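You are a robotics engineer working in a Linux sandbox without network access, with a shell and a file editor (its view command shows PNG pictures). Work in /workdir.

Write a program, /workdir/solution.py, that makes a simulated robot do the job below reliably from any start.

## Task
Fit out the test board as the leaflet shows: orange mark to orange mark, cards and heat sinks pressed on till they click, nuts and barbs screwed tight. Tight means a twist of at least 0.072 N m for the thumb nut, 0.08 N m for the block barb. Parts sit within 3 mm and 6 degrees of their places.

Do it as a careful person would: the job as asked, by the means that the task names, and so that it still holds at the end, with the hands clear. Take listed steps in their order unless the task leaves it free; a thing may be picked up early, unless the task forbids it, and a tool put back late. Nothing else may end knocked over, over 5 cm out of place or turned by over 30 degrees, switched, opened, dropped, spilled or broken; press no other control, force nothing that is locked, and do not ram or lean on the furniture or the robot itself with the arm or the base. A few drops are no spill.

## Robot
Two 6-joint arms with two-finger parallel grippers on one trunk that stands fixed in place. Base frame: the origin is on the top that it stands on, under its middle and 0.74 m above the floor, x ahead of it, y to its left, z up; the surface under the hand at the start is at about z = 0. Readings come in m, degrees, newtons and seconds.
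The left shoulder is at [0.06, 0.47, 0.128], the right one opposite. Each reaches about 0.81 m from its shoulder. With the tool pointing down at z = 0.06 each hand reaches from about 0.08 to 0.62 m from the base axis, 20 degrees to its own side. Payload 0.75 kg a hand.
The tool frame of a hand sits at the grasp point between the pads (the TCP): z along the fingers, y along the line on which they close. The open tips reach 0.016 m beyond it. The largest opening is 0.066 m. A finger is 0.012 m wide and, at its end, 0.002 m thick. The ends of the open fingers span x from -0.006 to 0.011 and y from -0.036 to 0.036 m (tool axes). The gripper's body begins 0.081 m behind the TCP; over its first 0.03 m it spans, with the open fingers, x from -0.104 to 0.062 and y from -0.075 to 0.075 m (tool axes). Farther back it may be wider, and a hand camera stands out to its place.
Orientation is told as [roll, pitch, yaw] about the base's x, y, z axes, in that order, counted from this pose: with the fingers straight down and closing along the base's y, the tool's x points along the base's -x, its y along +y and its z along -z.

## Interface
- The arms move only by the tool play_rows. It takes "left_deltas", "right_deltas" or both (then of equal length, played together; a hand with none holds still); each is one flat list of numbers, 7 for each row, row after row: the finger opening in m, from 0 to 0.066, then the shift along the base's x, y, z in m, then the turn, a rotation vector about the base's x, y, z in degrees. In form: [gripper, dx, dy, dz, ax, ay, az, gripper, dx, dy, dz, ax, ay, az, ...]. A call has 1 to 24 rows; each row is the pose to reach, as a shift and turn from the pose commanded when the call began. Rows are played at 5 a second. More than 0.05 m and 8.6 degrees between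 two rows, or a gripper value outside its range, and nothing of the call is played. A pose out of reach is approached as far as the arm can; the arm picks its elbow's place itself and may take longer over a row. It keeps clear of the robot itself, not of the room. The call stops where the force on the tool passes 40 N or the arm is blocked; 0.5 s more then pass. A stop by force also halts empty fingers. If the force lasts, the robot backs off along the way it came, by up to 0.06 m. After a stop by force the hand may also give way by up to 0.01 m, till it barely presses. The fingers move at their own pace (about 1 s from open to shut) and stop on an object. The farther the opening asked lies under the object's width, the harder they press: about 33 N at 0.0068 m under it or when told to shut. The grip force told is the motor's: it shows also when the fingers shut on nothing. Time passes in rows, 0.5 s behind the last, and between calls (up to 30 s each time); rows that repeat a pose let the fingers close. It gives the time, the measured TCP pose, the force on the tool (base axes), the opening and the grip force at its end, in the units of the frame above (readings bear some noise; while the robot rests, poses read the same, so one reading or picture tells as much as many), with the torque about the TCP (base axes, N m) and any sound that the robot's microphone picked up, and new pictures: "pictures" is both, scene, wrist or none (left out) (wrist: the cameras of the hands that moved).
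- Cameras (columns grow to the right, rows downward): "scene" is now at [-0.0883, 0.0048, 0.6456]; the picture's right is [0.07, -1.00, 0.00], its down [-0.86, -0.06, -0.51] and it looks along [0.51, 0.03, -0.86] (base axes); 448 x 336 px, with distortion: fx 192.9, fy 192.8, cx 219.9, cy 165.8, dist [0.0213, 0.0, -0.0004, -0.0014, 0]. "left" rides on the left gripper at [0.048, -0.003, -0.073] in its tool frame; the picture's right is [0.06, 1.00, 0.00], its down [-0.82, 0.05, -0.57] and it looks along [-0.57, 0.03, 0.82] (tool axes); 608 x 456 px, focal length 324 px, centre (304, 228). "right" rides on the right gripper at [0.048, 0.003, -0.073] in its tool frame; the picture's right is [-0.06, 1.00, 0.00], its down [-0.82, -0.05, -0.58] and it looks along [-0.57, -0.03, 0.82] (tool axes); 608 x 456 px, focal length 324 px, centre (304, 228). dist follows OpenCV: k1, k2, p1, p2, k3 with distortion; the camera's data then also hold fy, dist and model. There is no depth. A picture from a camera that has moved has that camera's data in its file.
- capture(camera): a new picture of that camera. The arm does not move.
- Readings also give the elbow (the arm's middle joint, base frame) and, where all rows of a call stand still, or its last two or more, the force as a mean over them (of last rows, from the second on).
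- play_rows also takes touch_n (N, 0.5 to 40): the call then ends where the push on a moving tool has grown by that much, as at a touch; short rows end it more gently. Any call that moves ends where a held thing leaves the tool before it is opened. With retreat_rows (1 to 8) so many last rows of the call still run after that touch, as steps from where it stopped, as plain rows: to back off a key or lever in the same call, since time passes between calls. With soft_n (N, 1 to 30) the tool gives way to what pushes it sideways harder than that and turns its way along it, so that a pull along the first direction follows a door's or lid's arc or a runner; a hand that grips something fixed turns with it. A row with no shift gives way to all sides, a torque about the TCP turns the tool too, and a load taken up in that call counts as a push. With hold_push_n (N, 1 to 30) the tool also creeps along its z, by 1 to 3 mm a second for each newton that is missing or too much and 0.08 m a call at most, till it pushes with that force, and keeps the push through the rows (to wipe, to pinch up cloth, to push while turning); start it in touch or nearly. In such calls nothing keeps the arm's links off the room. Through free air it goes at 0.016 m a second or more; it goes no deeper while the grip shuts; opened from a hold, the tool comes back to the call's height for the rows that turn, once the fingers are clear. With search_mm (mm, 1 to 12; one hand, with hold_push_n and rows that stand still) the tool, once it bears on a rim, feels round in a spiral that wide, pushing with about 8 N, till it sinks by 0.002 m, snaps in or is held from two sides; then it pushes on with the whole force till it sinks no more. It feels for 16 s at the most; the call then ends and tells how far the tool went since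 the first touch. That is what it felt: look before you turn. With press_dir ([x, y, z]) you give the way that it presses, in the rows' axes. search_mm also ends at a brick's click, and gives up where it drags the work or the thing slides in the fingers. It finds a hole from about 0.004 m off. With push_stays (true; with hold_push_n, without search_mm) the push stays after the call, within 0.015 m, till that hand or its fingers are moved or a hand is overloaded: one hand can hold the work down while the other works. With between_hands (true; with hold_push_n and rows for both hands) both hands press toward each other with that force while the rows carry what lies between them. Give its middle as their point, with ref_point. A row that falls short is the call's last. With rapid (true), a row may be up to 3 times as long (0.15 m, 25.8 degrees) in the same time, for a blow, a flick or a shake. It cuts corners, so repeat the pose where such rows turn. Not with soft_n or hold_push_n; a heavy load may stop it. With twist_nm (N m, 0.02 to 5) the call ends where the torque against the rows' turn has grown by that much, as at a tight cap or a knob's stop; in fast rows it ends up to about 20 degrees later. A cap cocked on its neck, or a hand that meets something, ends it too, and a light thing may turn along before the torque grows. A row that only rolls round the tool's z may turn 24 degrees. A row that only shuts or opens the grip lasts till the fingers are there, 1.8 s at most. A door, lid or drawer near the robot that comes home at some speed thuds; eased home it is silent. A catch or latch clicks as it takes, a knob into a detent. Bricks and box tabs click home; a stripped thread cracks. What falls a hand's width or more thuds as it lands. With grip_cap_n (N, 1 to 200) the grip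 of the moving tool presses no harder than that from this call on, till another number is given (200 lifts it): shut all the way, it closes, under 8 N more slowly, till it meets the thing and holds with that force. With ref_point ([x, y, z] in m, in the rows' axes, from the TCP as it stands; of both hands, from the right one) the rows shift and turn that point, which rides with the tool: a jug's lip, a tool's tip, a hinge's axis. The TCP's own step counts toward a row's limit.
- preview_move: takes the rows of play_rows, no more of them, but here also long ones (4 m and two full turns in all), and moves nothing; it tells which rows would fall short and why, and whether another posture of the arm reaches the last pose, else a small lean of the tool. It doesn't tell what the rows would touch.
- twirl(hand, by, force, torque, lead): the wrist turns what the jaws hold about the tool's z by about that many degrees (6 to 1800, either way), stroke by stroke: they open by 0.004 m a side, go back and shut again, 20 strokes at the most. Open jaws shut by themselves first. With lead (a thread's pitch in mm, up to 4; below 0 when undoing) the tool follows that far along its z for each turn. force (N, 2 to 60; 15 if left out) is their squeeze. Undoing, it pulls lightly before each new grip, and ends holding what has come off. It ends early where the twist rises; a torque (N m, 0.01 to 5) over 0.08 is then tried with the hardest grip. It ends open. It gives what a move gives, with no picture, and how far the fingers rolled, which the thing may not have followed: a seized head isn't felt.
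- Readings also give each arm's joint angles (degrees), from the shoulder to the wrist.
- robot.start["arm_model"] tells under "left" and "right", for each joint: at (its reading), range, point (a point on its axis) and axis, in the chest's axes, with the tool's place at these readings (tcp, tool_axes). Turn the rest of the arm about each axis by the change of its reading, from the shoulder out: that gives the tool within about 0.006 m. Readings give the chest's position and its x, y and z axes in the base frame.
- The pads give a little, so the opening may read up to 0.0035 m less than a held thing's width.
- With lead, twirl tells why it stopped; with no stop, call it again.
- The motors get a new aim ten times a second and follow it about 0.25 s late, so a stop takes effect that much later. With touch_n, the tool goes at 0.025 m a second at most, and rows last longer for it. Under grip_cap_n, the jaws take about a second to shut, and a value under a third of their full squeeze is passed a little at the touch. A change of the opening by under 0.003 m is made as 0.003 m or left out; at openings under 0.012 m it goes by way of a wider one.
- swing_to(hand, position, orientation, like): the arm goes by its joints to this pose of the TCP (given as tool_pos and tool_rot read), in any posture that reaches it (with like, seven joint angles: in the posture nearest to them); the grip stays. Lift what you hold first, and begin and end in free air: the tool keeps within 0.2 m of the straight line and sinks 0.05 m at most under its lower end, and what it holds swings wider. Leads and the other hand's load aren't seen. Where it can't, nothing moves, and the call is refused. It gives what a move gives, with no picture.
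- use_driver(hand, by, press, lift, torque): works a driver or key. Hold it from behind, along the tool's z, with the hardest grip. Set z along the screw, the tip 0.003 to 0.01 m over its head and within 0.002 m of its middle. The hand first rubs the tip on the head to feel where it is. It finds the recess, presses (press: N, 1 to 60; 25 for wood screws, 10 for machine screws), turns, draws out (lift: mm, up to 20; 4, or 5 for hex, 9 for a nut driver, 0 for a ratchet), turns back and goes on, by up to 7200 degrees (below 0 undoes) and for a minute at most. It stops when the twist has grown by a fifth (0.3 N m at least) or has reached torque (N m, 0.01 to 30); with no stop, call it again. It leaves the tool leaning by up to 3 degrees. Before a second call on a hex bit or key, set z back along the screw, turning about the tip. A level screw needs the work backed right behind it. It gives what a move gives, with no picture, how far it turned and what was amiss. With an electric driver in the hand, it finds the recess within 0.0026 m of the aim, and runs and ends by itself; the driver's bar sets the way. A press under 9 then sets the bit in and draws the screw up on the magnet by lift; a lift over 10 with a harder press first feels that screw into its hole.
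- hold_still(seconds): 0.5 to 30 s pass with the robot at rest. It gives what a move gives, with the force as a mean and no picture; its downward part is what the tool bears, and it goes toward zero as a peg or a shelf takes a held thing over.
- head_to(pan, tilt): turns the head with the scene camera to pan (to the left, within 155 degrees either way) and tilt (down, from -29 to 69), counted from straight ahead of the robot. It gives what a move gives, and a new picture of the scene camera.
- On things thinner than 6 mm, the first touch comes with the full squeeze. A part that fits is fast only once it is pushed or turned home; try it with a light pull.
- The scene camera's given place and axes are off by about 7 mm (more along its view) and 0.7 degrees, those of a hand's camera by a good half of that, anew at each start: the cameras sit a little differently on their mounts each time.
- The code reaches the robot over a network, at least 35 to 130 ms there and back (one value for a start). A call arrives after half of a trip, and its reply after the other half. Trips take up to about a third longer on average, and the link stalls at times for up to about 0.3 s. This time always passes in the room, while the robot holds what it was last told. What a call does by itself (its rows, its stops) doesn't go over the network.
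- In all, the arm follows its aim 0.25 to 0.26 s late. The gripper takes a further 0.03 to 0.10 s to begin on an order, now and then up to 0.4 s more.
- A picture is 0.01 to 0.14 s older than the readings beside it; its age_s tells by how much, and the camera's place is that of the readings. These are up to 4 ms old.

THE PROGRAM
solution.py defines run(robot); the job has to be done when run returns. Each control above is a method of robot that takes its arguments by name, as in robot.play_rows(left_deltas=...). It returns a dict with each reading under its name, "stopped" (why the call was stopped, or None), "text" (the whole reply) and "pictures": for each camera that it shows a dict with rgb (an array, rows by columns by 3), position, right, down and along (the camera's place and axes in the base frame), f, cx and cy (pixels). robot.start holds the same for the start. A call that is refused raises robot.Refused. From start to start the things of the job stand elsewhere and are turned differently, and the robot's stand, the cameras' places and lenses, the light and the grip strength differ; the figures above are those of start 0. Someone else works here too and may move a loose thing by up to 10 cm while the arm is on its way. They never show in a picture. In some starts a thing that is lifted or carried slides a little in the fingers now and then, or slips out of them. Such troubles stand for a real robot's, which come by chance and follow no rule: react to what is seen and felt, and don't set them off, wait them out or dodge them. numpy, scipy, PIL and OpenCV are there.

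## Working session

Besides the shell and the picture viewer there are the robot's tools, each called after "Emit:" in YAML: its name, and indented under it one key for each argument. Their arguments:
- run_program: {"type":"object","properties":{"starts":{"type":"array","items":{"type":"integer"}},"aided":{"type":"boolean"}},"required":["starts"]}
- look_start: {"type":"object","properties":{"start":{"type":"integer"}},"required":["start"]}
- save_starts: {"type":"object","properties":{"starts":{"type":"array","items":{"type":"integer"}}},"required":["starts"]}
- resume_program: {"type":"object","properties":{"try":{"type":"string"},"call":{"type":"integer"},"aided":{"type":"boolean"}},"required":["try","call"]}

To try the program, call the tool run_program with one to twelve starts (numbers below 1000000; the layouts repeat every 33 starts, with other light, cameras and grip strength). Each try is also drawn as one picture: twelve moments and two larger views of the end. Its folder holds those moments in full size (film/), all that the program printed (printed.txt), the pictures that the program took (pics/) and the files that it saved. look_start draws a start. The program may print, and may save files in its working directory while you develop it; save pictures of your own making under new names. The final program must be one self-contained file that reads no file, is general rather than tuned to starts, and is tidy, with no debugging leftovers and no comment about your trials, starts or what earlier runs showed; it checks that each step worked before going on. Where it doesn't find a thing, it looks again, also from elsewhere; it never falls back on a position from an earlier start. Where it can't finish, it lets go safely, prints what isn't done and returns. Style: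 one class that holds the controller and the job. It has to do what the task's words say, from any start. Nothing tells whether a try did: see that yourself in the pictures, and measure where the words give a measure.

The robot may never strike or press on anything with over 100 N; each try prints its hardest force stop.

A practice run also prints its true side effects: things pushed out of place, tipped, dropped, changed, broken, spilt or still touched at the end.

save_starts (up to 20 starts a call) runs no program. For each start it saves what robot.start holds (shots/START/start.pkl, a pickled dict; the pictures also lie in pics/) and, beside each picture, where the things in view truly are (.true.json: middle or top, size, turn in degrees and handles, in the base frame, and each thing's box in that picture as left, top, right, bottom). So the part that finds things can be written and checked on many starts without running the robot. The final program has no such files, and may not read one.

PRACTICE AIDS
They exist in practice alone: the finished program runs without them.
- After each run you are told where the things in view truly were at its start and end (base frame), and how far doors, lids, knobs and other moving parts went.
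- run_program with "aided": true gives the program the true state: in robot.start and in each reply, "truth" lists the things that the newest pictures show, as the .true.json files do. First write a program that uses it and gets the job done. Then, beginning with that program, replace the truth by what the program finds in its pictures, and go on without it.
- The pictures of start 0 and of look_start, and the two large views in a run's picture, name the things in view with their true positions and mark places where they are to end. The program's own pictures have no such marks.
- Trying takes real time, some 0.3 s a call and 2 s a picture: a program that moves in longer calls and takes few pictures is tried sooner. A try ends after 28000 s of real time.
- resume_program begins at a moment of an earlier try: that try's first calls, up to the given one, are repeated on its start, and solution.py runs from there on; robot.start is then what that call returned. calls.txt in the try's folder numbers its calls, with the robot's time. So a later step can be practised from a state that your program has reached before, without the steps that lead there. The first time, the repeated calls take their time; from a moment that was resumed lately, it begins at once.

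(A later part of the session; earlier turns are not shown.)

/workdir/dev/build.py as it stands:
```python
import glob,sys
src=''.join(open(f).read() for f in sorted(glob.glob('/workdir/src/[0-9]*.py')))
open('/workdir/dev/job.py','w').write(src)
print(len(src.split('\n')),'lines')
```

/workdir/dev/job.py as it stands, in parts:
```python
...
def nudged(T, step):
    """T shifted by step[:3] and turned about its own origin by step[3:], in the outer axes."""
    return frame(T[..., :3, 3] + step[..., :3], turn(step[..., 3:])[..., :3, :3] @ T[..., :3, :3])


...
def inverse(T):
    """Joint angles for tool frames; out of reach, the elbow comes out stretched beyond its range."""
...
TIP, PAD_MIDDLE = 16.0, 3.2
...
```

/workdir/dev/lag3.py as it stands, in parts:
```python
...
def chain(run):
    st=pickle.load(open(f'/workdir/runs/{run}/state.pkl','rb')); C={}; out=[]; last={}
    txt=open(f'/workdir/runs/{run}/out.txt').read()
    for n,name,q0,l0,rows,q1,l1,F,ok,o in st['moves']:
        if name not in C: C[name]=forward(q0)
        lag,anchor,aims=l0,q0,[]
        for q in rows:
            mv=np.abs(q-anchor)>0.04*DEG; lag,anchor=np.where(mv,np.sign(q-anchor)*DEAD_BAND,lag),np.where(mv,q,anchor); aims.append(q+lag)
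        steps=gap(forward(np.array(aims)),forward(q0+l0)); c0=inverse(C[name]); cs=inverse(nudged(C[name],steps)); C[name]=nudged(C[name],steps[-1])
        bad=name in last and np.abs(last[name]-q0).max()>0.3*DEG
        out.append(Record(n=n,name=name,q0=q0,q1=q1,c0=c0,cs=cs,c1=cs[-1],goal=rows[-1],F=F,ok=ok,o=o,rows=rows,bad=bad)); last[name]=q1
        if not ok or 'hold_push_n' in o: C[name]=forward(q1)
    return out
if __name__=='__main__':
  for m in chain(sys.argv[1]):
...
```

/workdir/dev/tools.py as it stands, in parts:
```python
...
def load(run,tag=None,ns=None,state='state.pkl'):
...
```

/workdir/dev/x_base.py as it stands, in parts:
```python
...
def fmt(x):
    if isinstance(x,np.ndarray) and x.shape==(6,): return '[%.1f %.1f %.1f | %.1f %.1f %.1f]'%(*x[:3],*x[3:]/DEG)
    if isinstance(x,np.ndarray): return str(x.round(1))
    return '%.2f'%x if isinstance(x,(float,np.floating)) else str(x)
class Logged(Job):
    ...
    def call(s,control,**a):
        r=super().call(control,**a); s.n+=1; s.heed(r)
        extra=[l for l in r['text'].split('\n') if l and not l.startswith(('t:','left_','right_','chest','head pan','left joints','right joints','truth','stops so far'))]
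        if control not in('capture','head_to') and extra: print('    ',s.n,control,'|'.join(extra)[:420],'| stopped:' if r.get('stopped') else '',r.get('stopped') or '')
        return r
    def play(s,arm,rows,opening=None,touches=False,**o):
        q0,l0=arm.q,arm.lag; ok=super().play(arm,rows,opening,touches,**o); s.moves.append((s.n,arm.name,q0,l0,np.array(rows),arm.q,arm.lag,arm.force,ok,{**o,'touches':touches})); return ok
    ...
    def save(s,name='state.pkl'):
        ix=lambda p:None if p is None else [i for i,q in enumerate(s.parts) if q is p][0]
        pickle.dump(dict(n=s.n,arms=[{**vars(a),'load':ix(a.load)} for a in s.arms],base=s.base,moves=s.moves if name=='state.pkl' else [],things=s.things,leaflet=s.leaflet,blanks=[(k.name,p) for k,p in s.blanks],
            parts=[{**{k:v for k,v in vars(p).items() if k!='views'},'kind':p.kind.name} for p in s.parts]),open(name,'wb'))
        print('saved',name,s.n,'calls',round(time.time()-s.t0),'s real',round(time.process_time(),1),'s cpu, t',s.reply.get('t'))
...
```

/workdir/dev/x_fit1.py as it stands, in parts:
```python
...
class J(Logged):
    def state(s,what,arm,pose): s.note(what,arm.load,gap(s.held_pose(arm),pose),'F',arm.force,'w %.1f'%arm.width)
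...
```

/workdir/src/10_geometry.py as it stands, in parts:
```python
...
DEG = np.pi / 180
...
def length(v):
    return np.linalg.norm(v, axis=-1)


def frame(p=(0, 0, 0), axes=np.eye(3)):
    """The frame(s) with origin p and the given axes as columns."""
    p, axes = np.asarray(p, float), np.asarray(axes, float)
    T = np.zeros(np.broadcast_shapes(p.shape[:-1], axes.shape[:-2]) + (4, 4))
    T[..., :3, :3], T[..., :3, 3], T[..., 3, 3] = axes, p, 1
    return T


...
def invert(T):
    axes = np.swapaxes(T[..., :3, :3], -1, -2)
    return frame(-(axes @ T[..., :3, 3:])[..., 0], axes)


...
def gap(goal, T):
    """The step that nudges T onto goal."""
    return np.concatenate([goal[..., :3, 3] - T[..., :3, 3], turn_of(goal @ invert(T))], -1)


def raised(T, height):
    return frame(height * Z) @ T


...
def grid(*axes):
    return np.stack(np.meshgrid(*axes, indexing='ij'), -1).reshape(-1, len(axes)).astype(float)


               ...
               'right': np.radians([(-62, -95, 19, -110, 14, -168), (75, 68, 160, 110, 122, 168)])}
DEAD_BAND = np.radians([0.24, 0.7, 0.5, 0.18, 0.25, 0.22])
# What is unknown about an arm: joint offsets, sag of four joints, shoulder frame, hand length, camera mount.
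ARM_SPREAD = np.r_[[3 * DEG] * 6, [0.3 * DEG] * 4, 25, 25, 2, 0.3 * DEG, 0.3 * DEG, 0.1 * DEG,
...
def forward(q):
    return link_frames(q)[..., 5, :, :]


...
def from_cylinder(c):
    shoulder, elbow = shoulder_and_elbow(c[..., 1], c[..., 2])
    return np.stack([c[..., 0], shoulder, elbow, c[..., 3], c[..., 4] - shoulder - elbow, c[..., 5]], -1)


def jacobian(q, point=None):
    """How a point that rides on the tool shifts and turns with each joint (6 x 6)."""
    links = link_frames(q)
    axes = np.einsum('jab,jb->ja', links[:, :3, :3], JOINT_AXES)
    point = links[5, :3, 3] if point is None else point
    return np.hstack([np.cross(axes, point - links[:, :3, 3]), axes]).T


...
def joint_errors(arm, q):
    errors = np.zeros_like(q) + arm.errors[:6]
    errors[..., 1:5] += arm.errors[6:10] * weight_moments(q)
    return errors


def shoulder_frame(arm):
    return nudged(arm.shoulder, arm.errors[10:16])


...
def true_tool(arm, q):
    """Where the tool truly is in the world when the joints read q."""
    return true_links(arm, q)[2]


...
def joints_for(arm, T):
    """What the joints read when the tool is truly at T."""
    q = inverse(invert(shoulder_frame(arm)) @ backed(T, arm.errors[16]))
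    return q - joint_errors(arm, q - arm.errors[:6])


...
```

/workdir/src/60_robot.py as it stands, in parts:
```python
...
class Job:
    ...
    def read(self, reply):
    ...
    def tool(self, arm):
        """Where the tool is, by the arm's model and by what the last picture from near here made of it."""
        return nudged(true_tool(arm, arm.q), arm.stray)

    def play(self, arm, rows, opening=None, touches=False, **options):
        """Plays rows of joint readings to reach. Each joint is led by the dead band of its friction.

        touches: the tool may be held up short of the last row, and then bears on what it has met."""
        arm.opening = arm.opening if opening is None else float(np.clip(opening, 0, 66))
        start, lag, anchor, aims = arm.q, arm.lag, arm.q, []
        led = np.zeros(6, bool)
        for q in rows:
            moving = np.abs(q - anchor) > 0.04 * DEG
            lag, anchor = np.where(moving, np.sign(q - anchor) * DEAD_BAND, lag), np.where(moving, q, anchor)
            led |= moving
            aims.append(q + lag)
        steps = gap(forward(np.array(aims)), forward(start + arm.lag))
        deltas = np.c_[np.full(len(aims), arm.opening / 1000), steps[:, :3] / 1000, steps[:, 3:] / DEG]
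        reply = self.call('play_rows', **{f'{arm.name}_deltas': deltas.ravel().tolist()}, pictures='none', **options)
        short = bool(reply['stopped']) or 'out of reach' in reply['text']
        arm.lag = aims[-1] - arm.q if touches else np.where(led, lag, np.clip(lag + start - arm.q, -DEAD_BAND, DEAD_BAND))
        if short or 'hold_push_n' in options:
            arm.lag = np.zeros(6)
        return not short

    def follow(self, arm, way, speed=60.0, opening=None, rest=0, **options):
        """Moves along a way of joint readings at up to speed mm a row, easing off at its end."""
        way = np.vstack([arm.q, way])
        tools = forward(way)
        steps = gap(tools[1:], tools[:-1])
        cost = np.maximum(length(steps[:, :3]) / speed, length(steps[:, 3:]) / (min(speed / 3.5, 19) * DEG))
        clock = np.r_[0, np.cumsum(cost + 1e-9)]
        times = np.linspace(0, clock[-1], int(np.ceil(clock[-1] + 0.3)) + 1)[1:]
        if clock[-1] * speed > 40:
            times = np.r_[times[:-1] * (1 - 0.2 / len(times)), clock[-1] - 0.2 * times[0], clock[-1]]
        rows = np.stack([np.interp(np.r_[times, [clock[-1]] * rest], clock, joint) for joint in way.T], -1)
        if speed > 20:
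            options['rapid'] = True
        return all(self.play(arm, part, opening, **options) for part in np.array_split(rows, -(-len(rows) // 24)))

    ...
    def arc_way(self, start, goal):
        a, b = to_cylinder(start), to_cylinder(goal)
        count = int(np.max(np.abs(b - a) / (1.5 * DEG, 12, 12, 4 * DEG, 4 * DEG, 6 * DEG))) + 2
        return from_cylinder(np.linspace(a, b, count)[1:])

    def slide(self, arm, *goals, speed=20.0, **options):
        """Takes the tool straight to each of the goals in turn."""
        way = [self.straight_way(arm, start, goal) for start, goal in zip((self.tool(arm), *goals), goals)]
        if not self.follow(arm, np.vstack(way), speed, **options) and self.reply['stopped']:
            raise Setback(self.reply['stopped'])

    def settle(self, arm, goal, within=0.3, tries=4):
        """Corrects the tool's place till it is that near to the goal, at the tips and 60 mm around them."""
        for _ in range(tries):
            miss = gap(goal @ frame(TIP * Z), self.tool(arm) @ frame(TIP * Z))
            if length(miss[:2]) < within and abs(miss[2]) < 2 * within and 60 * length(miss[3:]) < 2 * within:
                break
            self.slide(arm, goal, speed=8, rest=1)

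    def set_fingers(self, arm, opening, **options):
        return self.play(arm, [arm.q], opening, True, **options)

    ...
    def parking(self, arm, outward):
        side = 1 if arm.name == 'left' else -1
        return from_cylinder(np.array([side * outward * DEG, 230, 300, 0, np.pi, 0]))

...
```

```bash
cd /workdir && python3 - <<'EOF'
import re
p='src/60_robot.py'; s=open(p).read()
a=s.index('    def play(self, arm'); b=s.index('    def follow(self')
s=s[:a]+'''    def play(self, arm, rows, opening=None, touches=False, **options):
        """Plays rows of joint readings to reach.

        A joint that is to move is led by the dead band of its friction. One that is to stay is aimed at the middle
        of that band, where its motor's jitter does not stir it.
        touches: the tool may be held up short of the last row, and then goes on bearing on what it has met."""
        arm.opening = arm.opening if opening is None else float(np.clip(opening, 0, 66))
        start, lag, anchor, idle, aims = arm.q, arm.lag, arm.q, np.full(6, 2), []
        for q in rows:
            moving = np.abs(q - anchor) > 0.02 * DEG
            idle = np.where(moving, 0, idle + 1)
            lag = np.where(moving, np.sign(q - anchor) * DEAD_BAND, lag * (touches | (idle < 2)))
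            anchor = np.where(moving, q, anchor)
            aims.append(q + lag)
        steps = gap(forward(np.array(aims)), forward(start + arm.lag))
        deltas = np.c_[np.full(len(aims), arm.opening / 1000), steps[:, :3] / 1000, steps[:, 3:] / DEG]
        reply = self.call('play_rows', **{f'{arm.name}_deltas': deltas.ravel().tolist()}, pictures='none', **options)
        short = bool(reply['stopped']) or 'out of reach' in reply['text']
        learnt = 0 if touches else (anchor != start) * min(0.5 + np.abs(anchor - start).max() / (10 * DEG), 1)
        arm.lag = np.zeros(6) if short or 'hold_push_n' in options else lag + (1 - learnt) * (rows[-1] - arm.q)
        return not short

'''+s[b:]
a=s.index('    def settle(self'); b=s.index('    def set_fingers')
s=s[:a]+'''    def settle(self, arm, goal, point, leeway, tries=12):
        """Brings a point that rides on the tool (a frame in its axes) to where it is with the tool at the goal.

        leeway: how far it may stay off, along and about the three axes. Each try stirs as few joints as it can."""
        for _ in range(tries):
            place = self.tool(arm) @ point
            miss = gap(goal @ point, place) / leeway
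            if length(miss) < 1:
                return True
            base = shoulder_frame(arm)
            slopes = np.kron(np.eye(2), base[:3, :3]) @ jacobian(
                arm.q + joint_errors(arm, arm.q), (invert(base) @ place)[:3, 3]) / leeway[:, None]
            choices = slopes * grid(*[(0, 1)] * 6)[1:, None]
            steps = np.linalg.pinv(choices) @ miss
            left = ((miss - steps @ slopes.T) ** 2).sum(1) + 0.4 * ((choices * JITTER) ** 2).sum((1, 2))
            self.play(arm, [arm.q + steps[np.argmin(left)]] * 3)
        return False

'''+s[b:]
open(p,'w').write(s)
p='src/10_geometry.py'; s=open(p).read()
s=s.replace("DEAD_BAND = np.radians([0.24, 0.7, 0.5, 0.18, 0.25, 0.22])\n","DEAD_BAND = np.radians([0.16, 0.6, 0.45, 0.15, 0.2, 0.2])\nJITTER = np.radians([0.06, 0.1, 0.14, 0.1, 0.15, 0.13])\n")
open(p,'w').write(s)
EOF
python3 dev/build.py
cat > solution.py <<'EOF'
import sys; sys.path.insert(0,'/workdir/dev')
from x_base import *
def run(robot):
    j=Logged(robot); R=[]
    for a in j.arms: j.follow(a,j.arc_way(a.q,j.parking(a,10)),50)
    a=j.arms[j.start_no%2]; sg=1 if a.name=='right' else -1
    pt=frame(TIP*Z); lee=np.r_[0.35,0.35,1.2,0.7*DEG,0.7*DEG,0.35*DEG]
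    for k in range(14):
        u=j.random.uniform
        q=from_cylinder(np.array([sg*u(45,57)*DEG,u(400,540),u(190,230),0,np.pi,u(-1.5,1.5)])); G=true_tool(a,q)
        j.follow(a,j.arc_way(a.q,joints_for(a,raised(G,25))),40); j.slide(a,raised(G,6),speed=8,rest=2); m0=gap(j.tool(a)@pt,raised(G,6)@pt)
        n=j.n; ok=j.settle(a,G,pt,lee); m1=gap(j.tool(a)@pt,G@pt); n=j.n-n
        q0=a.q; j.play(a,[a.q]*2); m2=gap(j.tool(a)@pt,G@pt)
        q0=a.q; e=np.eye(6)[1]; rows=q0+np.outer([0.25,0.5,0.75,0.75,0.75],e)*DEG; j.play(a,rows); m3=gap(j.tool(a)@pt,true_tool(a,rows[-1])@pt)
        print(k,'arrive',fmt(m0),'settle',ok,n,fmt(m1),'still',fmt(m2-m1),'dip',fmt(m3))
    j.save()
EOF
```

```text
1889 lines
```

Emit:
run_program:
  starts: [0,1,3]
  aided: true

```text
start 0: the program ran to its end; ended at 260 s after 203 calls; force stops 0; side effects: none; picture: runs/019_start0/film.png
truly, at the start (base frame, m): processor middle [0.243, -0.183, 0.016], turned 0.0 degrees; water block middle [0.416, -0.236, 0.014], turned -174.0 degrees; mounting spring middle [0.43, -0.151, 0.009], turned -143.0 degrees; narrow heat sink middle [0.298, 0.428, 0.007], turned 167.0 degrees; long heat sink middle [0.055, 0.15, 0.007], turned 35.0 degrees; square heat sink middle [0.487, 0.466, 0.008], turned -48.0 degrees; thumb nut middle [0.193, 0.047, 0.008], turned 87.0 degrees; thumb nut middle [0.136, -0.098, 0.008], turned 3.0 degrees; thumb nut middle [0.068, -0.311, 0.008], turned -9.0 degrees; thumb nut middle [0.069, -0.225, 0.008], turned 89.0 degrees; block barb middle [0.317, -0.274, 0.014], turned -47.0 degrees; block barb middle [0.564, -0.176, 0.01], turned 1.0 degrees; memory stick middle [0.295, 0.308, 0.022], turned -90.0 degrees; memory stick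 middle [0.295, 0.276, 0.022], turned -90.0 degrees; memory stick middle [0.295, 0.244, 0.022], turned 90.0 degrees; memory stick middle [0.295, 0.212, 0.022], turned -90.0 degrees
truly, at the end (base frame, m): processor middle [0.243, -0.183, 0.016], turned 0.0 degrees; water block middle [0.416, -0.236, 0.014], turned -174.0 degrees; narrow heat sink middle [0.298, 0.428, 0.007], turned 167.0 degrees; long heat sink middle [0.055, 0.15, 0.007], turned 35.0 degrees; square heat sink middle [0.487, 0.466, 0.008], turned -48.0 degrees; thumb nut middle [0.193, 0.047, 0.008], turned 87.0 degrees; thumb nut middle [0.136, -0.098, 0.008], turned 3.0 degrees; thumb nut middle [0.068, -0.311, 0.008], turned -9.0 degrees; thumb nut middle [0.069, -0.225, 0.008], turned 89.0 degrees; block barb middle [0.317, -0.274, 0.014], turned -47.0 degrees; block barb middle [0.564, -0.176, 0.01], turned 1.0 degrees; memory stick middle [0.295, 0.308, 0.022], turned -90.0 degrees; memory stick middle [0.295, 0.276, 0.022], turned -90.0 degrees; memory stick middle [0.295, 0.244, 0.022], turned 90.0 degrees; memory stick middle [0.295, 0.212, 0.022], turned -90.0 degrees; graphics card middle [0.499, 0.262, 0.008], turned -87.0 degrees

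start 1: the program ran to its end; ended at 233 s after 177 calls; force stops 0; side effects: none; picture: runs/019_start1/film.png
truly, at the start (base frame, m): processor middle [0.242, -0.209, 0.012], turned 0.0 degrees; water block middle [0.438, -0.254, 0.014], turned 152.0 degrees; mounting spring middle [0.329, -0.236, 0.013], turned -124.0 degrees; mounting spring middle [0.462, -0.139, 0.009], turned 139.0 degrees; narrow heat sink middle [0.12, 0.072, 0.007], turned 43.0 degrees; long heat sink middle [0.176, 0.358, 0.007], turned 162.0 degrees; square heat sink middle [0.498, 0.442, 0.008], turned -74.0 degrees; thumb nut middle [0.481, -0.068, 0.008], turned 85.0 degrees; thumb nut middle [0.17, -0.122, 0.008], turned 155.0 degrees; thumb nut middle [0.212, -0.102, 0.013], turned -111.0 degrees; thumb nut middle [0.036, -0.138, 0.008], turned 23.0 degrees; block barb middle [0.145, -0.054, 0.01], turned -110.0 degrees; block barb middle [0.378, -0.144, 0.01], turned -125.0 degrees; memory stick middle [0.295, 0.308, 0.022], turned -90.0 degrees; memory stick middle [0.295, 0.276, 0.022], turned -90.0 degrees; memory stick middle [0.295, 0.244, 0.022], turned 90.0 degrees
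truly, at the end (base frame, m): processor middle [0.242, -0.209, 0.012], turned 0.0 degrees; water block middle [0.438, -0.254, 0.014], turned 152.0 degrees; mounting spring middle [0.153, 0.0, 0.009], turned 81.0 degrees; mounting spring middle [0.139, -0.198, 0.009], turned 6.0 degrees; narrow heat sink middle [0.12, 0.072, 0.007], turned 43.0 degrees; long heat sink middle [0.176, 0.358, 0.007], turned 162.0 degrees; square heat sink middle [0.498, 0.442, 0.008], turned -74.0 degrees; thumb nut middle [0.17, -0.122, 0.008], turned 155.0 degrees; thumb nut middle [0.212, -0.102, 0.013], turned -111.0 degrees; thumb nut middle [0.036, -0.138, 0.008], turned 23.0 degrees; block barb middle [0.145, -0.054, 0.01], turned -110.0 degrees; block barb middle [0.378, -0.144, 0.01], turned -125.0 degrees; memory stick middle [0.295, 0.308, 0.022], turned -90.0 degrees; memory stick middle [0.295, 0.276, 0.022], turned -90.0 degrees; memory stick middle [0.295, 0.244, 0.022], turned 90.0 degrees; memory stick middle [0.295, 0.212, 0.022], turned -90.0 degrees

start 3: the program ran to its end; ended at 268 s after 203 calls; force stops 0; side effects: none; picture: runs/019_start3/film.png
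truly, at the start (base frame, m): processor middle [0.237, -0.187, 0.011], turned 2.0 degrees; water block middle [0.48, -0.287, 0.014], turned 85.0 degrees; mounting spring middle [0.368, -0.2, 0.009], turned -132.0 degrees; mounting spring middle [0.339, -0.122, 0.006], turned 175.0 degrees; narrow heat sink middle [0.078, 0.125, 0.007], turned -176.0 degrees; long heat sink middle [0.037, 0.264, 0.007], turned -130.0 degrees; square heat sink middle [0.478, 0.309, 0.008], turned -157.0 degrees; thumb nut middle [0.091, -0.067, 0.008], turned -62.0 degrees; thumb nut middle [0.422, -0.183, 0.008], turned -101.0 degrees; thumb nut middle [0.141, -0.336, 0.008], turned -36.0 degrees; thumb nut middle [0.038, -0.172, 0.008], turned 0.0 degrees; block barb middle [0.041, -0.126, 0.01], turned -163.0 degrees; block barb middle [0.065, 0.07, 0.01], turned -92.0 degrees; memory stick middle [0.245, 0.308, 0.022], turned -90.0 degrees; memory stick middle [0.245, 0.276, 0.022], turned -90.0 degrees; memory stick middle [0.245, 0.244, 0.022], turned 90.0 degrees
truly, at the end (base frame, m): processor middle [0.237, -0.187, 0.011], turned 2.0 degrees; water block middle [0.48, -0.287, 0.014], turned 85.0 degrees; mounting spring middle [0.339, -0.122, 0.006], turned 175.0 degrees; narrow heat sink middle [0.078, 0.125, 0.007], turned -176.0 degrees; long heat sink middle [0.037, 0.264, 0.007], turned -130.0 degrees; square heat sink middle [0.478, 0.309, 0.008], turned -157.0 degrees; thumb nut middle [0.091, -0.067, 0.008], turned -62.0 degrees; thumb nut middle [0.141, -0.336, 0.008], turned -36.0 degrees; thumb nut middle [0.038, -0.172, 0.008], turned 0.0 degrees; block barb middle [0.041, -0.126, 0.01], turned -163.0 degrees; block barb middle [0.065, 0.07, 0.01],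 turned -92.0 degrees; memory stick middle [0.245, 0.308, 0.022], turned -90.0 degrees; memory stick middle [0.245, 0.276, 0.022], turned -90.0 degrees; memory stick middle [0.245, 0.244, 0.022], turned 90.0 degrees; memory stick middle [0.245, 0.212, 0.022], turned -90.0 degrees; graphics card middle [0.432, 0.155, 0.017], turned -114.0 degrees
```

```bash
cd /workdir; for r in runs/019_*; do cat $r/out.txt | cut -c1-220; done
```

```text
0 arrive [-0.7 -0.8 -1.3 | -0.1 0.0 -0.1] settle False 12 [0.4 -0.2 0.6 | 0.5 0.3 0.1] still [-0.1 0.1 0.0 | 0.0 0.0 -0.0] dip [0.1 0.3 0.8 | -0.0 -0.0 -0.1]
1 arrive [0.7 -0.2 -6.5 | 0.4 0.2 0.0] settle True 7 [-0.0 0.2 0.8 | 0.1 -0.0 0.0] still [-0.4 0.6 0.3 | 0.2 0.1 0.0] dip [-1.0 1.0 6.7 | -0.3 -0.3 0.0]
2 arrive [-1.4 1.7 -3.7 | 0.6 0.3 0.3] settle False 12 [1.9 -1.0 4.1 | -0.5 -0.7 0.0] still [0.0 -0.2 4.1 | -0.2 -0.1 -0.0] dip [-0.4 0.8 3.9 | -0.3 -0.4 0.0]
3 arrive [2.0 1.0 1.1 | 0.0 -0.1 0.0] settle True 5 [-0.1 0.0 -0.4 | 0.1 0.0 -0.3] still [0.0 0.0 0.1 | 0.0 0.0 0.0] dip [0.1 0.2 0.5 | -0.0 -0.0 0.1]
4 arrive [0.4 0.5 -2.8 | 0.1 0.3 -0.1] settle True 4 [0.0 -0.1 0.0 | -0.0 0.4 -0.0] still [-0.1 0.1 -0.1 | -0.0 -0.0 -0.0] dip [-0.6 0.7 -0.4 | -0.0 0.1 -0.0]
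5 arrive [-1.1 -0.1 -0.6 | -0.0 0.1 0.0] settle False 12 [-0.4 0.7 0.3 | 0.6 0.4 0.0] still [0.2 -0.2 0.1 | -0.0 -0.0 0.0] dip [0.2 -0.5 -0.9 | -0.1 -0.0 0.0]
6 arrive [1.7 0.5 -1.5 | -0.1 0.1 -0.2] settle True 9 [0.3 -0.0 0.5 | 0.2 0.1 0.1] still [0.1 0.0 0.1 | 0.0 0.0 -0.0] dip [-0.7 0.4 -0.4 | 0.1 0.1 -0.2]
7 arrive [0.6 0.3 -3.4 | 0.3 0.1 -0.1] settle False 12 [-0.1 -0.4 0.5 | 0.3 0.4 -0.1] still [0.1 -0.1 -0.0 | -0.0 -0.0 0.0] dip [0.1 -0.2 -1.0 | 0.1 0.0 -0.0]
8 arrive [-1.9 0.3 -3.6 | 0.2 0.3 0.2] settle False 12 [0.1 -0.2 0.4 | 0.6 0.4 0.0] still [0.0 0.0 0.0 | 0.0 0.0 0.0] dip [0.5 -0.2 0.1 | -0.2 -0.2 -0.0]
9 arrive [0.4 0.1 -3.6 | 0.5 0.4 -0.1] settle False 12 [1.0 -0.3 -1.4 | -0.1 0.0 -0.0] still [0.1 -0.2 -0.1 | -0.0 -0.1 -0.0] dip [0.0 0.1 0.6 | -0.3 -0.1 0.0]
10 arrive [0.3 0.2 1.4 | -0.2 -0.0 -0.1] settle False 12 [-0.5 0.2 0.5 | 0.4 0.6 0.1] still [0.1 -0.0 0.1 | 0.0 0.0 0.0] dip [0.1 -0.2 1.5 | -0.2 -0.2 -0.0]
11 arrive [0.1 -0.6 -5.4 | -0.1 0.4 -0.0] settle False 12 [-0.3 0.3 0.8 | 0.3 0.4 -0.0] still [-0.0 -0.1 0.0 | 0.0 0.0 -0.0] dip [0.2 -0.1 3.6 | -0.2 -0.3 0.0]
12 arrive [1.0 0.6 -1.7 | -0.1 0.2 0.0] settle False 12 [-0.8 -0.2 -1.0 | -0.2 0.2 -0.3] still [0.0 -0.1 0.1 | -0.0 -0.0 0.1] dip [-1.7 0.6 4.9 | -0.3 -0.1 -0.0]
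13 arrive [-0.3 0.4 2.7 | -0.3 -0.0 0.3] settle False 12 [0.5 -0.0 0.5 | 0.7 0.5 -0.1] still [0.0 0.0 0.0 | 0.0 0.0 0.0] dip [-0.2 -0.4 0.0 | -0.2 0.0 0.1]
saved state.pkl 203 calls 303 s real 3.8 s cpu, t 260.1
0 arrive [1.3 0.8 -1.0 | -0.2 0.1 -0.2] settle True 1 [0.0 0.1 -0.7 | -0.0 0.1 0.2] still [0.1 -0.0 0.1 | -0.0 0.0 0.0] dip [0.3 0.2 1.6 | 0.3 -0.0 -0.1]
1 arrive [-0.0 0.1 -5.8 | -0.2 0.4 -0.1] settle True 0 [-0.0 0.1 0.2 | -0.2 0.4 -0.1] still [-0.3 -0.7 0.3 | -0.2 0.0 0.0] dip [0.4 -0.9 6.7 | 0.4 -0.5 0.0]
2 arrive [-0.8 0.8 -6.0 | -0.4 0.6 0.1] settle False 12 [-0.7 -1.0 1.0 | -0.2 0.1 0.0] still [-0.1 -0.1 0.2 | -0.0 0.0 -0.0] dip [-0.6 -1.1 6.4 | 0.2 -0.3 -0.0]
3 arrive [0.4 -1.6 0.6 | -0.1 -0.0 -0.0] settle False 12 [-0.1 -0.0 0.7 | -0.4 0.6 -0.1] still [0.1 0.1 -0.0 | -0.0 0.0 -0.0] dip [0.6 -0.3 0.0 | -0.0 -0.1 -0.0]
4 arrive [0.6 -0.0 0.0 | 0.0 0.1 -0.2] settle True 7 [0.1 0.1 -0.2 | -0.4 0.5 0.1] still [0.0 -0.1 -0.1 | -0.0 0.0 0.0] dip [-0.3 -0.4 -0.2 | 0.0 -0.1 -0.0]
5 arrive [-0.5 -0.4 0.3 | 0.2 0.2 0.3] settle False 12 [0.3 0.2 -0.2 | -0.2 0.5 -0.1] still [0.0 0.0 0.0 | 0.0 0.0 0.0] dip [0.0 0.3 0.6 | 0.2 -0.1 0.0]
6 arrive [0.9 0.9 -1.2 | -0.1 0.1 -0.1] settle True 7 [0.0 -0.1 0.6 | 0.3 -0.2 -0.0] still [0.0 0.0 0.1 | 0.0 -0.0 -0.0] dip [-0.4 -0.5 5.6 | 0.6 -0.3 -0.0]
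7 arrive [0.6 1.3 -3.0 | 0.1 0.2 -0.0] settle True 6 [0.2 -0.2 -0.1 | -0.3 0.2 0.1] still [0.0 0.0 0.1 | 0.0 -0.0 0.0] dip [0.7 -0.3 0.7 | 0.0 -0.3 0.0]
8 arrive [-0.4 0.1 -2.5 | -0.3 -0.1 -0.0] settle False 12 [-0.3 -0.1 -0.2 | -0.6 0.1 -0.0] still [0.0 0.1 0.1 | -0.0 0.0 -0.0] dip [-0.0 0.3 0.1 | 0.1 -0.1 -0.0]
9 arrive [-0.4 -1.0 -5.2 | -0.5 0.2 0.0] settle True 9 [-0.1 0.1 0.2 | -0.1 0.2 0.0] still [0.1 0.0 0.3 | -0.0 0.0 0.0] dip [0.0 -0.3 3.6 | 0.2 -0.2 -0.0]
10 arrive [-2.2 -0.6 1.1 | 0.1 0.1 0.2] settle False 12 [0.3 -0.0 0.6 | -0.4 0.2 -0.1] still [0.0 0.0 0.0 | 0.0 0.0 0.0] dip [-0.4 -0.2 1.9 | 0.3 0.0 -0.0]
11 arrive [0.4 -0.6 -4.5 | -0.3 0.4 0.2] settle False 12 [-0.7 -0.2 1.2 | -0.4 -0.1 -0.1] still [-0.0 0.1 0.1 | 0.0 -0.0 0.0] dip [-0.8 0.1 5.1 | 0.4 -0.2 -0.0]
12 arrive [-0.8 -0.2 -7.0 | -0.5 0.2 0.2] settle False 12 [0.5 -0.6 -0.7 | -0.5 0.2 -0.0] still [0.0 0.0 0.1 | 0.0 -0.0 0.0] dip [0.3 0.6 3.4 | 0.5 -0.3 -0.0]
13 arrive [0.2 -0.7 0.7 | -0.2 -0.1 -0.1] settle True 5 [-0.1 -0.1 0.1 | -0.5 0.3 0.1] still [-0.0 -0.1 0.0 | -0.0 0.0 0.0] dip [-0.6 -0.8 -0.9 | -0.3 0.1 -0.0]
saved state.pkl 177 calls 271 s real 3.6 s cpu, t 232.8
0 arrive [0.8 -1.0 -3.6 | 0.2 -0.2 -0.3] settle False 12 [-0.5 -0.7 -1.0 | -0.4 0.1 -0.1] still [-0.6 -0.6 0.1 | -0.1 0.1 -0.0] dip [-0.8 -0.1 1.6 | 0.1 0.0 -0.0]
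1 arrive [0.0 0.4 -6.1 | -0.2 0.1 -0.0] settle False 12 [0.6 -0.0 -0.6 | -0.6 0.2 -0.0] still [-0.0 0.1 0.1 | -0.0 0.0 -0.0] dip [-0.5 -1.0 -1.1 | -0.2 0.2 -0.1]
2 arrive [0.2 -0.8 -6.8 | -0.5 0.2 0.3] settle False 12 [-0.1 -0.4 0.6 | -0.1 0.1 -0.2] still [-0.1 -0.1 0.1 | 0.0 -0.0 0.0] dip [0.3 0.3 5.5 | 0.5 -0.4 -0.0]
3 arrive [1.0 -2.1 1.0 | -0.4 -0.7 0.4] settle False 12 [0.2 0.3 0.0 | -0.6 -0.0 0.1] still [-0.0 -0.0 0.1 | -0.0 0.0 -0.0] dip [0.1 -0.1 0.7 | -0.0 -0.1 0.1]
4 arrive [-0.1 0.2 0.7 | -0.2 -0.2 0.7] settle False 12 [-0.5 -0.5 0.2 | -0.1 -0.4 0.3] still [0.0 0.0 0.0 | 0.0 0.0 0.0] dip [-1.0 -1.4 1.1 | -0.1 0.1 -0.1]
5 arrive [-0.0 -0.1 0.2 | 0.1 -0.5 -0.0] settle True 11 [-0.0 -0.2 0.1 | -0.4 0.2 0.1] still [-0.1 -0.1 -0.0 | 0.0 -0.0 0.0] dip [-0.4 0.2 0.8 | 0.0 0.0 0.0]
6 arrive [1.3 -1.0 -0.9 | -0.3 -0.2 -0.0] settle False 12 [0.0 -0.1 0.1 | -0.6 0.6 0.1] still [0.0 -0.0 -0.0 | -0.1 -0.1 -0.0] dip [-0.0 0.3 0.0 | 0.1 0.1 0.0]
7 arrive [0.0 0.1 -5.7 | -0.2 0.4 -0.1] settle True 0 [0.0 0.1 0.3 | -0.2 0.4 -0.1] still [0.0 0.0 0.0 | 0.0 0.0 0.0] dip [0.2 -1.0 5.0 | 0.1 -0.3 0.0]
8 arrive [-1.7 -0.5 -1.3 | -0.1 0.3 -0.1] settle False 12 [0.4 1.4 -0.5 | -0.3 0.4 0.1] still [-0.2 -0.2 0.2 | 0.0 0.1 -0.0] dip [0.0 0.1 4.3 | 0.3 -0.3 -0.1]
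9 arrive [1.4 -0.3 -4.7 | -0.4 0.3 -0.7] settle False 12 [-0.5 -0.2 -1.4 | 0.2 0.3 0.0] still [0.5 0.2 -0.9 | 0.0 -0.0 -0.0] dip [-0.8 -0.9 -0.3 | -0.2 0.1 -0.0]
10 arrive [-1.4 -2.2 -3.2 | -0.4 0.3 -0.1] settle True 4 [-0.1 0.1 0.2 | 0.0 0.2 -0.1] still [0.0 -0.1 -0.0 | -0.0 -0.1 -0.0] dip [-0.3 -0.2 0.9 | -0.0 0.1 -0.0]
11 arrive [-1.5 1.6 -5.6 | -0.5 0.4 -0.1] settle False 12 [0.6 1.6 -1.4 | 0.3 0.4 -0.0] still [1.3 1.1 -3.3 | 0.2 -0.2 0.0] dip [0.8 1.1 1.0 | 0.5 -0.4 -0.0]
12 arrive [-1.0 1.5 0.1 | 0.4 0.5 0.1] settle True 10 [-0.3 -0.0 -0.2 | 0.1 0.1 0.1] still [-0.0 -0.0 0.1 | -0.0 0.0 0.0] dip [-0.2 -0.4 5.1 | 0.3 -0.3 -0.0]
13 arrive [-0.3 -0.3 1.5 | 0.3 0.1 0.1] settle False 12 [0.5 -0.2 0.5 | -0.9 -0.1 0.2] still [0.0 0.0 0.0 | 0.0 0.0 0.0] dip [-0.5 0.2 1.0 | 0.1 -0.0 -0.0]
saved state.pkl 203 calls 314 s real 3.9 s cpu, t 267.8
```

```bash
cd /workdir && cat > dev/lag7.py <<'EOF'
import sys; sys.path.insert(0,'/workdir/dev')
from tools import *
def replay(run):
    st=pickle.load(open(f'/workdir/runs/{run}/state.pkl','rb')); C={}; out=[]
    for n,name,q0,l0,rows,q1,l1,F,ok,o in st['moves']:
        if name not in C: C[name]=forward(q0)
        lag,anchor,idle,aims=l0,q0,np.full(6,2),[]
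        for q in rows:
            moving=np.abs(q-anchor)>0.02*DEG; idle=np.where(moving,0,idle+1)
            lag=np.where(moving,np.sign(q-anchor)*DEAD_BAND,lag*(o['touches']|(idle<2))); anchor=np.where(moving,q,anchor); aims.append(q+lag)
        steps=gap(forward(np.array(aims)),forward(q0+l0)); A=inverse(nudged(C[name],steps)); c0=inverse(C[name]); C[name]=forward(A[-1])
        out.append(Record(n=n,arm=name,q0=q0,q1=q1,A=A,c0=c0,rows=rows,F=F))
    return out
if __name__=='__main__':
    j=int(sys.argv[2])
    for m in replay(sys.argv[1])[int(sys.argv[3]):int(sys.argv[4])]:
        a=(m.A[:,j]-m.q0[j])/DEG
        print(m.n,'q %.2f'%(m.q0[j]/DEG),'lag0 %.2f'%((m.c0[j]-m.q0[j])/DEG),'aims',a[-6:],'moved %.2f'%((m.q1[j]-m.q0[j])/DEG),'want %.2f'%((m.rows[-1][j]-m.q0[j])/DEG),'max-q1 %.2f min-q1 %.2f'%((m.A[-3:,j].max()-m.q1[j])/DEG,(m.A[-3:,j].min()-m.q1[j])/DEG))
EOF
python3 dev/lag7.py 019_start1 1 2 60
```

```text
3 q -24.39 lag0 -0.67 aims [29.14 32.07 35.02 37.99 40.93 41.53] moved 41.47 want 40.96 max-q1 0.06 min-q1 -3.48
4 q 17.08 lag0 0.06 aims [ 0.15  0.25  0.36  0.36 -0.25] moved 0.72 want 0.26 max-q1 -0.36 min-q1 -0.96
5 q 17.80 lag0 -0.96 aims [-0.91 -0.91 -0.91] moved -0.05 want 0.00 max-q1 -0.86 min-q1 -0.86
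6 q 17.75 lag0 -0.86 aims [-0.91 -0.91] moved 0.01 want 0.00 max-q1 -0.91 min-q1 -0.91
7 q 17.76 lag0 -0.91 aims [-0.06  0.19  0.44  0.44 -0.16] moved 0.54 want 0.75 max-q1 -0.11 min-q1 -0.70
8 q 18.30 lag0 -0.70 aims [11.68 13.95 16.44 19.23 22.5  23.23] moved 22.60 want 19.29 max-q1 0.63 min-q1 -3.37
9 q 40.90 lag0 0.63 aims [-2.08 -3.38 -4.53 -4.53 -3.93] moved -3.51 want -3.86 max-q1 -0.42 min-q1 -1.02
10 q 37.39 lag0 -0.42 aims [-0.42 -0.42] moved 0.02 want 0.00 max-q1 -0.44 min-q1 -0.44
11 q 37.41 lag0 -0.44 aims [0.4  0.63 0.87 0.87 0.3 ] moved -0.02 want 0.75 max-q1 0.89 min-q1 0.32
12 q 37.39 lag0 0.32 aims [1.46 1.71 1.99 2.32 2.68 2.76] moved 4.78 want 1.75 max-q1 -2.02 min-q1 -2.46
13 q 42.17 lag0 -2.02 aims [-4.46 -5.59 -6.57 -6.57 -5.99] moved -3.23 want -3.95 max-q1 -2.76 min-q1 -3.34
14 q 38.94 lag0 -2.76 aims [-2.76 -2.76 -2.76] moved 0.06 want 0.00 max-q1 -2.82 min-q1 -2.82
15 q 39.00 lag0 -2.82 aims [-3.5  -3.5  -2.93] moved -0.17 want -0.18 max-q1 -2.76 min-q1 -3.34
16 q 38.83 lag0 -2.76 aims [-2.76 -2.76 -2.76] moved -0.01 want 0.00 max-q1 -2.75 min-q1 -2.75
17 q 38.82 lag0 -2.75 aims [-2.76 -2.76 -2.76] moved 0.01 want 0.00 max-q1 -2.76 min-q1 -2.76
18 q 38.83 lag0 -2.76 aims [-2.76 -2.76 -2.76] moved -0.08 want 0.00 max-q1 -2.68 min-q1 -2.68
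19 q 38.75 lag0 -2.68 aims [-2.11 -2.11 -2.68] moved 0.04 want 0.07 max-q1 -2.15 min-q1 -2.72
20 q 38.78 lag0 -2.72 aims [-2.74 -2.74 -2.74] moved -0.03 want 0.00 max-q1 -2.70 min-q1 -2.70
21 q 38.75 lag0 -2.70 aims [-2.74 -2.74 -2.73] moved -0.01 want 0.00 max-q1 -2.72 min-q1 -2.73
22 q 38.73 lag0 -2.72 aims [-3.42 -3.42 -2.85] moved -0.24 want -0.13 max-q1 -2.61 min-q1 -3.18
23 q 38.49 lag0 -2.61 aims [-2.66 -2.66 -2.66] moved -0.06 want 0.00 max-q1 -2.61 min-q1 -2.61
24 q 38.44 lag0 -2.61 aims [-2.66 -2.66 -2.66] moved -0.03 want 0.00 max-q1 -2.63 min-q1 -2.63
25 q 38.41 lag0 -2.63 aims [-3.45 -3.45 -2.89] moved -0.48 want -0.24 max-q1 -2.41 min-q1 -2.97
26 q 37.93 lag0 -2.41 aims [-2.51 -2.51] moved -0.04 want 0.00 max-q1 -2.47 min-q1 -2.47
27 q 37.89 lag0 -2.47 aims [-1.7  -1.46 -1.22 -1.22 -1.79] moved 0.09 want 0.75 max-q1 -1.31 min-q1 -1.88
28 q 37.98 lag0 -1.88 aims [-10.43 -17.1  -23.22 -29.05 -30.25] moved -28.77 want -28.60 max-q1 5.54 min-q1 -1.48
29 q 9.21 lag0 -1.48 aims [-0.12  0.07  0.29  0.52  0.52 -0.08] moved 0.60 want 0.79 max-q1 -0.08 min-q1 -0.68
30 q 9.81 lag0 -0.68 aims [0.81 0.81 0.21] moved 0.61 want 0.90 max-q1 0.19 min-q1 -0.41
31 q 10.42 lag0 -0.41 aims [ 0.34  0.34 -0.26] moved 0.08 want 0.26 max-q1 0.26 min-q1 -0.34
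32 q 10.50 lag0 -0.34 aims [ 0.37  0.37 -0.24] moved 0.31 want 0.19 max-q1 0.06 min-q1 -0.54
33 q 10.81 lag0 -0.54 aims [-1.25 -1.25 -0.64] moved -0.00 want -0.16 max-q1 -0.64 min-q1 -1.25
34 q 10.81 lag0 -0.64 aims [-1.33 -1.33 -0.73] moved -0.05 want -0.16 max-q1 -0.67 min-q1 -1.28
35 q 10.75 lag0 -0.67 aims [-1.37 -1.37 -0.77] moved -0.08 want -0.14 max-q1 -0.69 min-q1 -1.29
36 q 10.68 lag0 -0.69 aims [-0.66 -0.66 -0.66] moved -0.00 want 0.00 max-q1 -0.66 min-q1 -0.66
37 q 10.67 lag0 -0.66 aims [-0.66 -0.66 -0.66] moved -0.03 want 0.00 max-q1 -0.63 min-q1 -0.63
38 q 10.65 lag0 -0.63 aims [-0.66 -0.66 -0.66] moved 0.01 want 0.00 max-q1 -0.67 min-q1 -0.67
39 q 10.66 lag0 -0.67 aims [-0.66 -0.66 -0.66] moved 0.02 want 0.00 max-q1 -0.68 min-q1 -0.68
40 q 10.68 lag0 -0.68 aims [-0.65 -0.65 -0.66] moved 0.00 want 0.00 max-q1 -0.65 min-q1 -0.66
41 q 10.68 lag0 -0.66 aims [-0.65 -0.65 -0.66] moved 0.00 want 0.00 max-q1 -0.65 min-q1 -0.66
42 q 10.68 lag0 -0.66 aims [-0.66 -0.66] moved 0.03 want 0.00 max-q1 -0.68 min-q1 -0.68
43 q 10.71 lag0 -0.68 aims [0.19 0.44 0.69 0.69 0.09] moved 0.73 want 0.75 max-q1 -0.04 min-q1 -0.64
44 q 11.44 lag0 -0.64 aims [ 2.9   5.98  9.22 12.67 13.42] moved 12.99 want 12.62 max-q1 0.43 min-q1 -3.77
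45 q 24.43 lag0 0.43 aims [-0.18 -0.17  0.47  0.47 -0.12] moved 0.14 want 0.06 max-q1 0.33 min-q1 -0.27
46 q 24.57 lag0 -0.27 aims [1.03 1.03 0.44] moved 0.44 want 0.70 max-q1 0.59 min-q1 -0.00
47 q 25.00 lag0 -0.00 aims [0.67 0.67 0.07] moved 0.04 want 0.18 max-q1 0.63 min-q1 0.03
48 q 25.04 lag0 0.03 aims [0.63 0.63 0.03] moved 0.07 want 0.08 max-q1 0.56 min-q1 -0.03
49 q 25.11 lag0 -0.03 aims [-0.04 -0.04 -0.04] moved 0.03 want 0.00 max-q1 -0.07 min-q1 -0.07
50 q 25.14 lag0 -0.07 aims [-0.04 -0.04 -0.04] moved -0.03 want 0.00 max-q1 -0.01 min-q1 -0.01
51 q 25.12 lag0 -0.01 aims [-0.04 -0.04 -0.04] moved 0.04 want 0.00 max-q1 -0.07 min-q1 -0.07
52 q 25.16 lag0 -0.07 aims [-0.03 -0.03 -0.04] moved -0.01 want 0.00 max-q1 -0.03 min-q1 -0.03
53 q 25.15 lag0 -0.03 aims [-0.04 -0.04] moved -0.01 want 0.00 max-q1 -0.02 min-q1 -0.02
54 q 25.13 lag0 -0.02 aims [0.81 1.06 1.31 1.31 0.71] moved 0.62 want 0.75 max-q1 0.69 min-q1 0.09
55 q 25.75 lag0 0.09 aims [ -3.24  -5.86  -8.42 -10.94 -13.42 -13.94] moved -13.28 want -13.88 max-q1 2.34 min-q1 -0.65
56 q 12.47 lag0 -0.65 aims [-0.68 -0.69 -0.07 -0.07 -0.07] moved -0.17 want -0.01 max-q1 0.10 min-q1 0.10
57 q 12.30 lag0 0.10 aims [1.52 1.52 0.91] moved 0.56 want 0.83 max-q1 0.96 min-q1 0.36
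58 q 12.86 lag0 0.36 aims [1.1 1.1 0.5] moved 0.05 want 0.25 max-q1 1.04 min-q1 0.44
59 q 12.91 lag0 0.44 aims [1.14 1.14 0.53] moved 0.18 want 0.18 max-q1 0.96 min-q1 0.36
60 q 13.09 lag0 0.36 aims [0.35 0.35 0.35] moved -0.01 want 0.00 max-q1 0.37 min-q1 0.37
```

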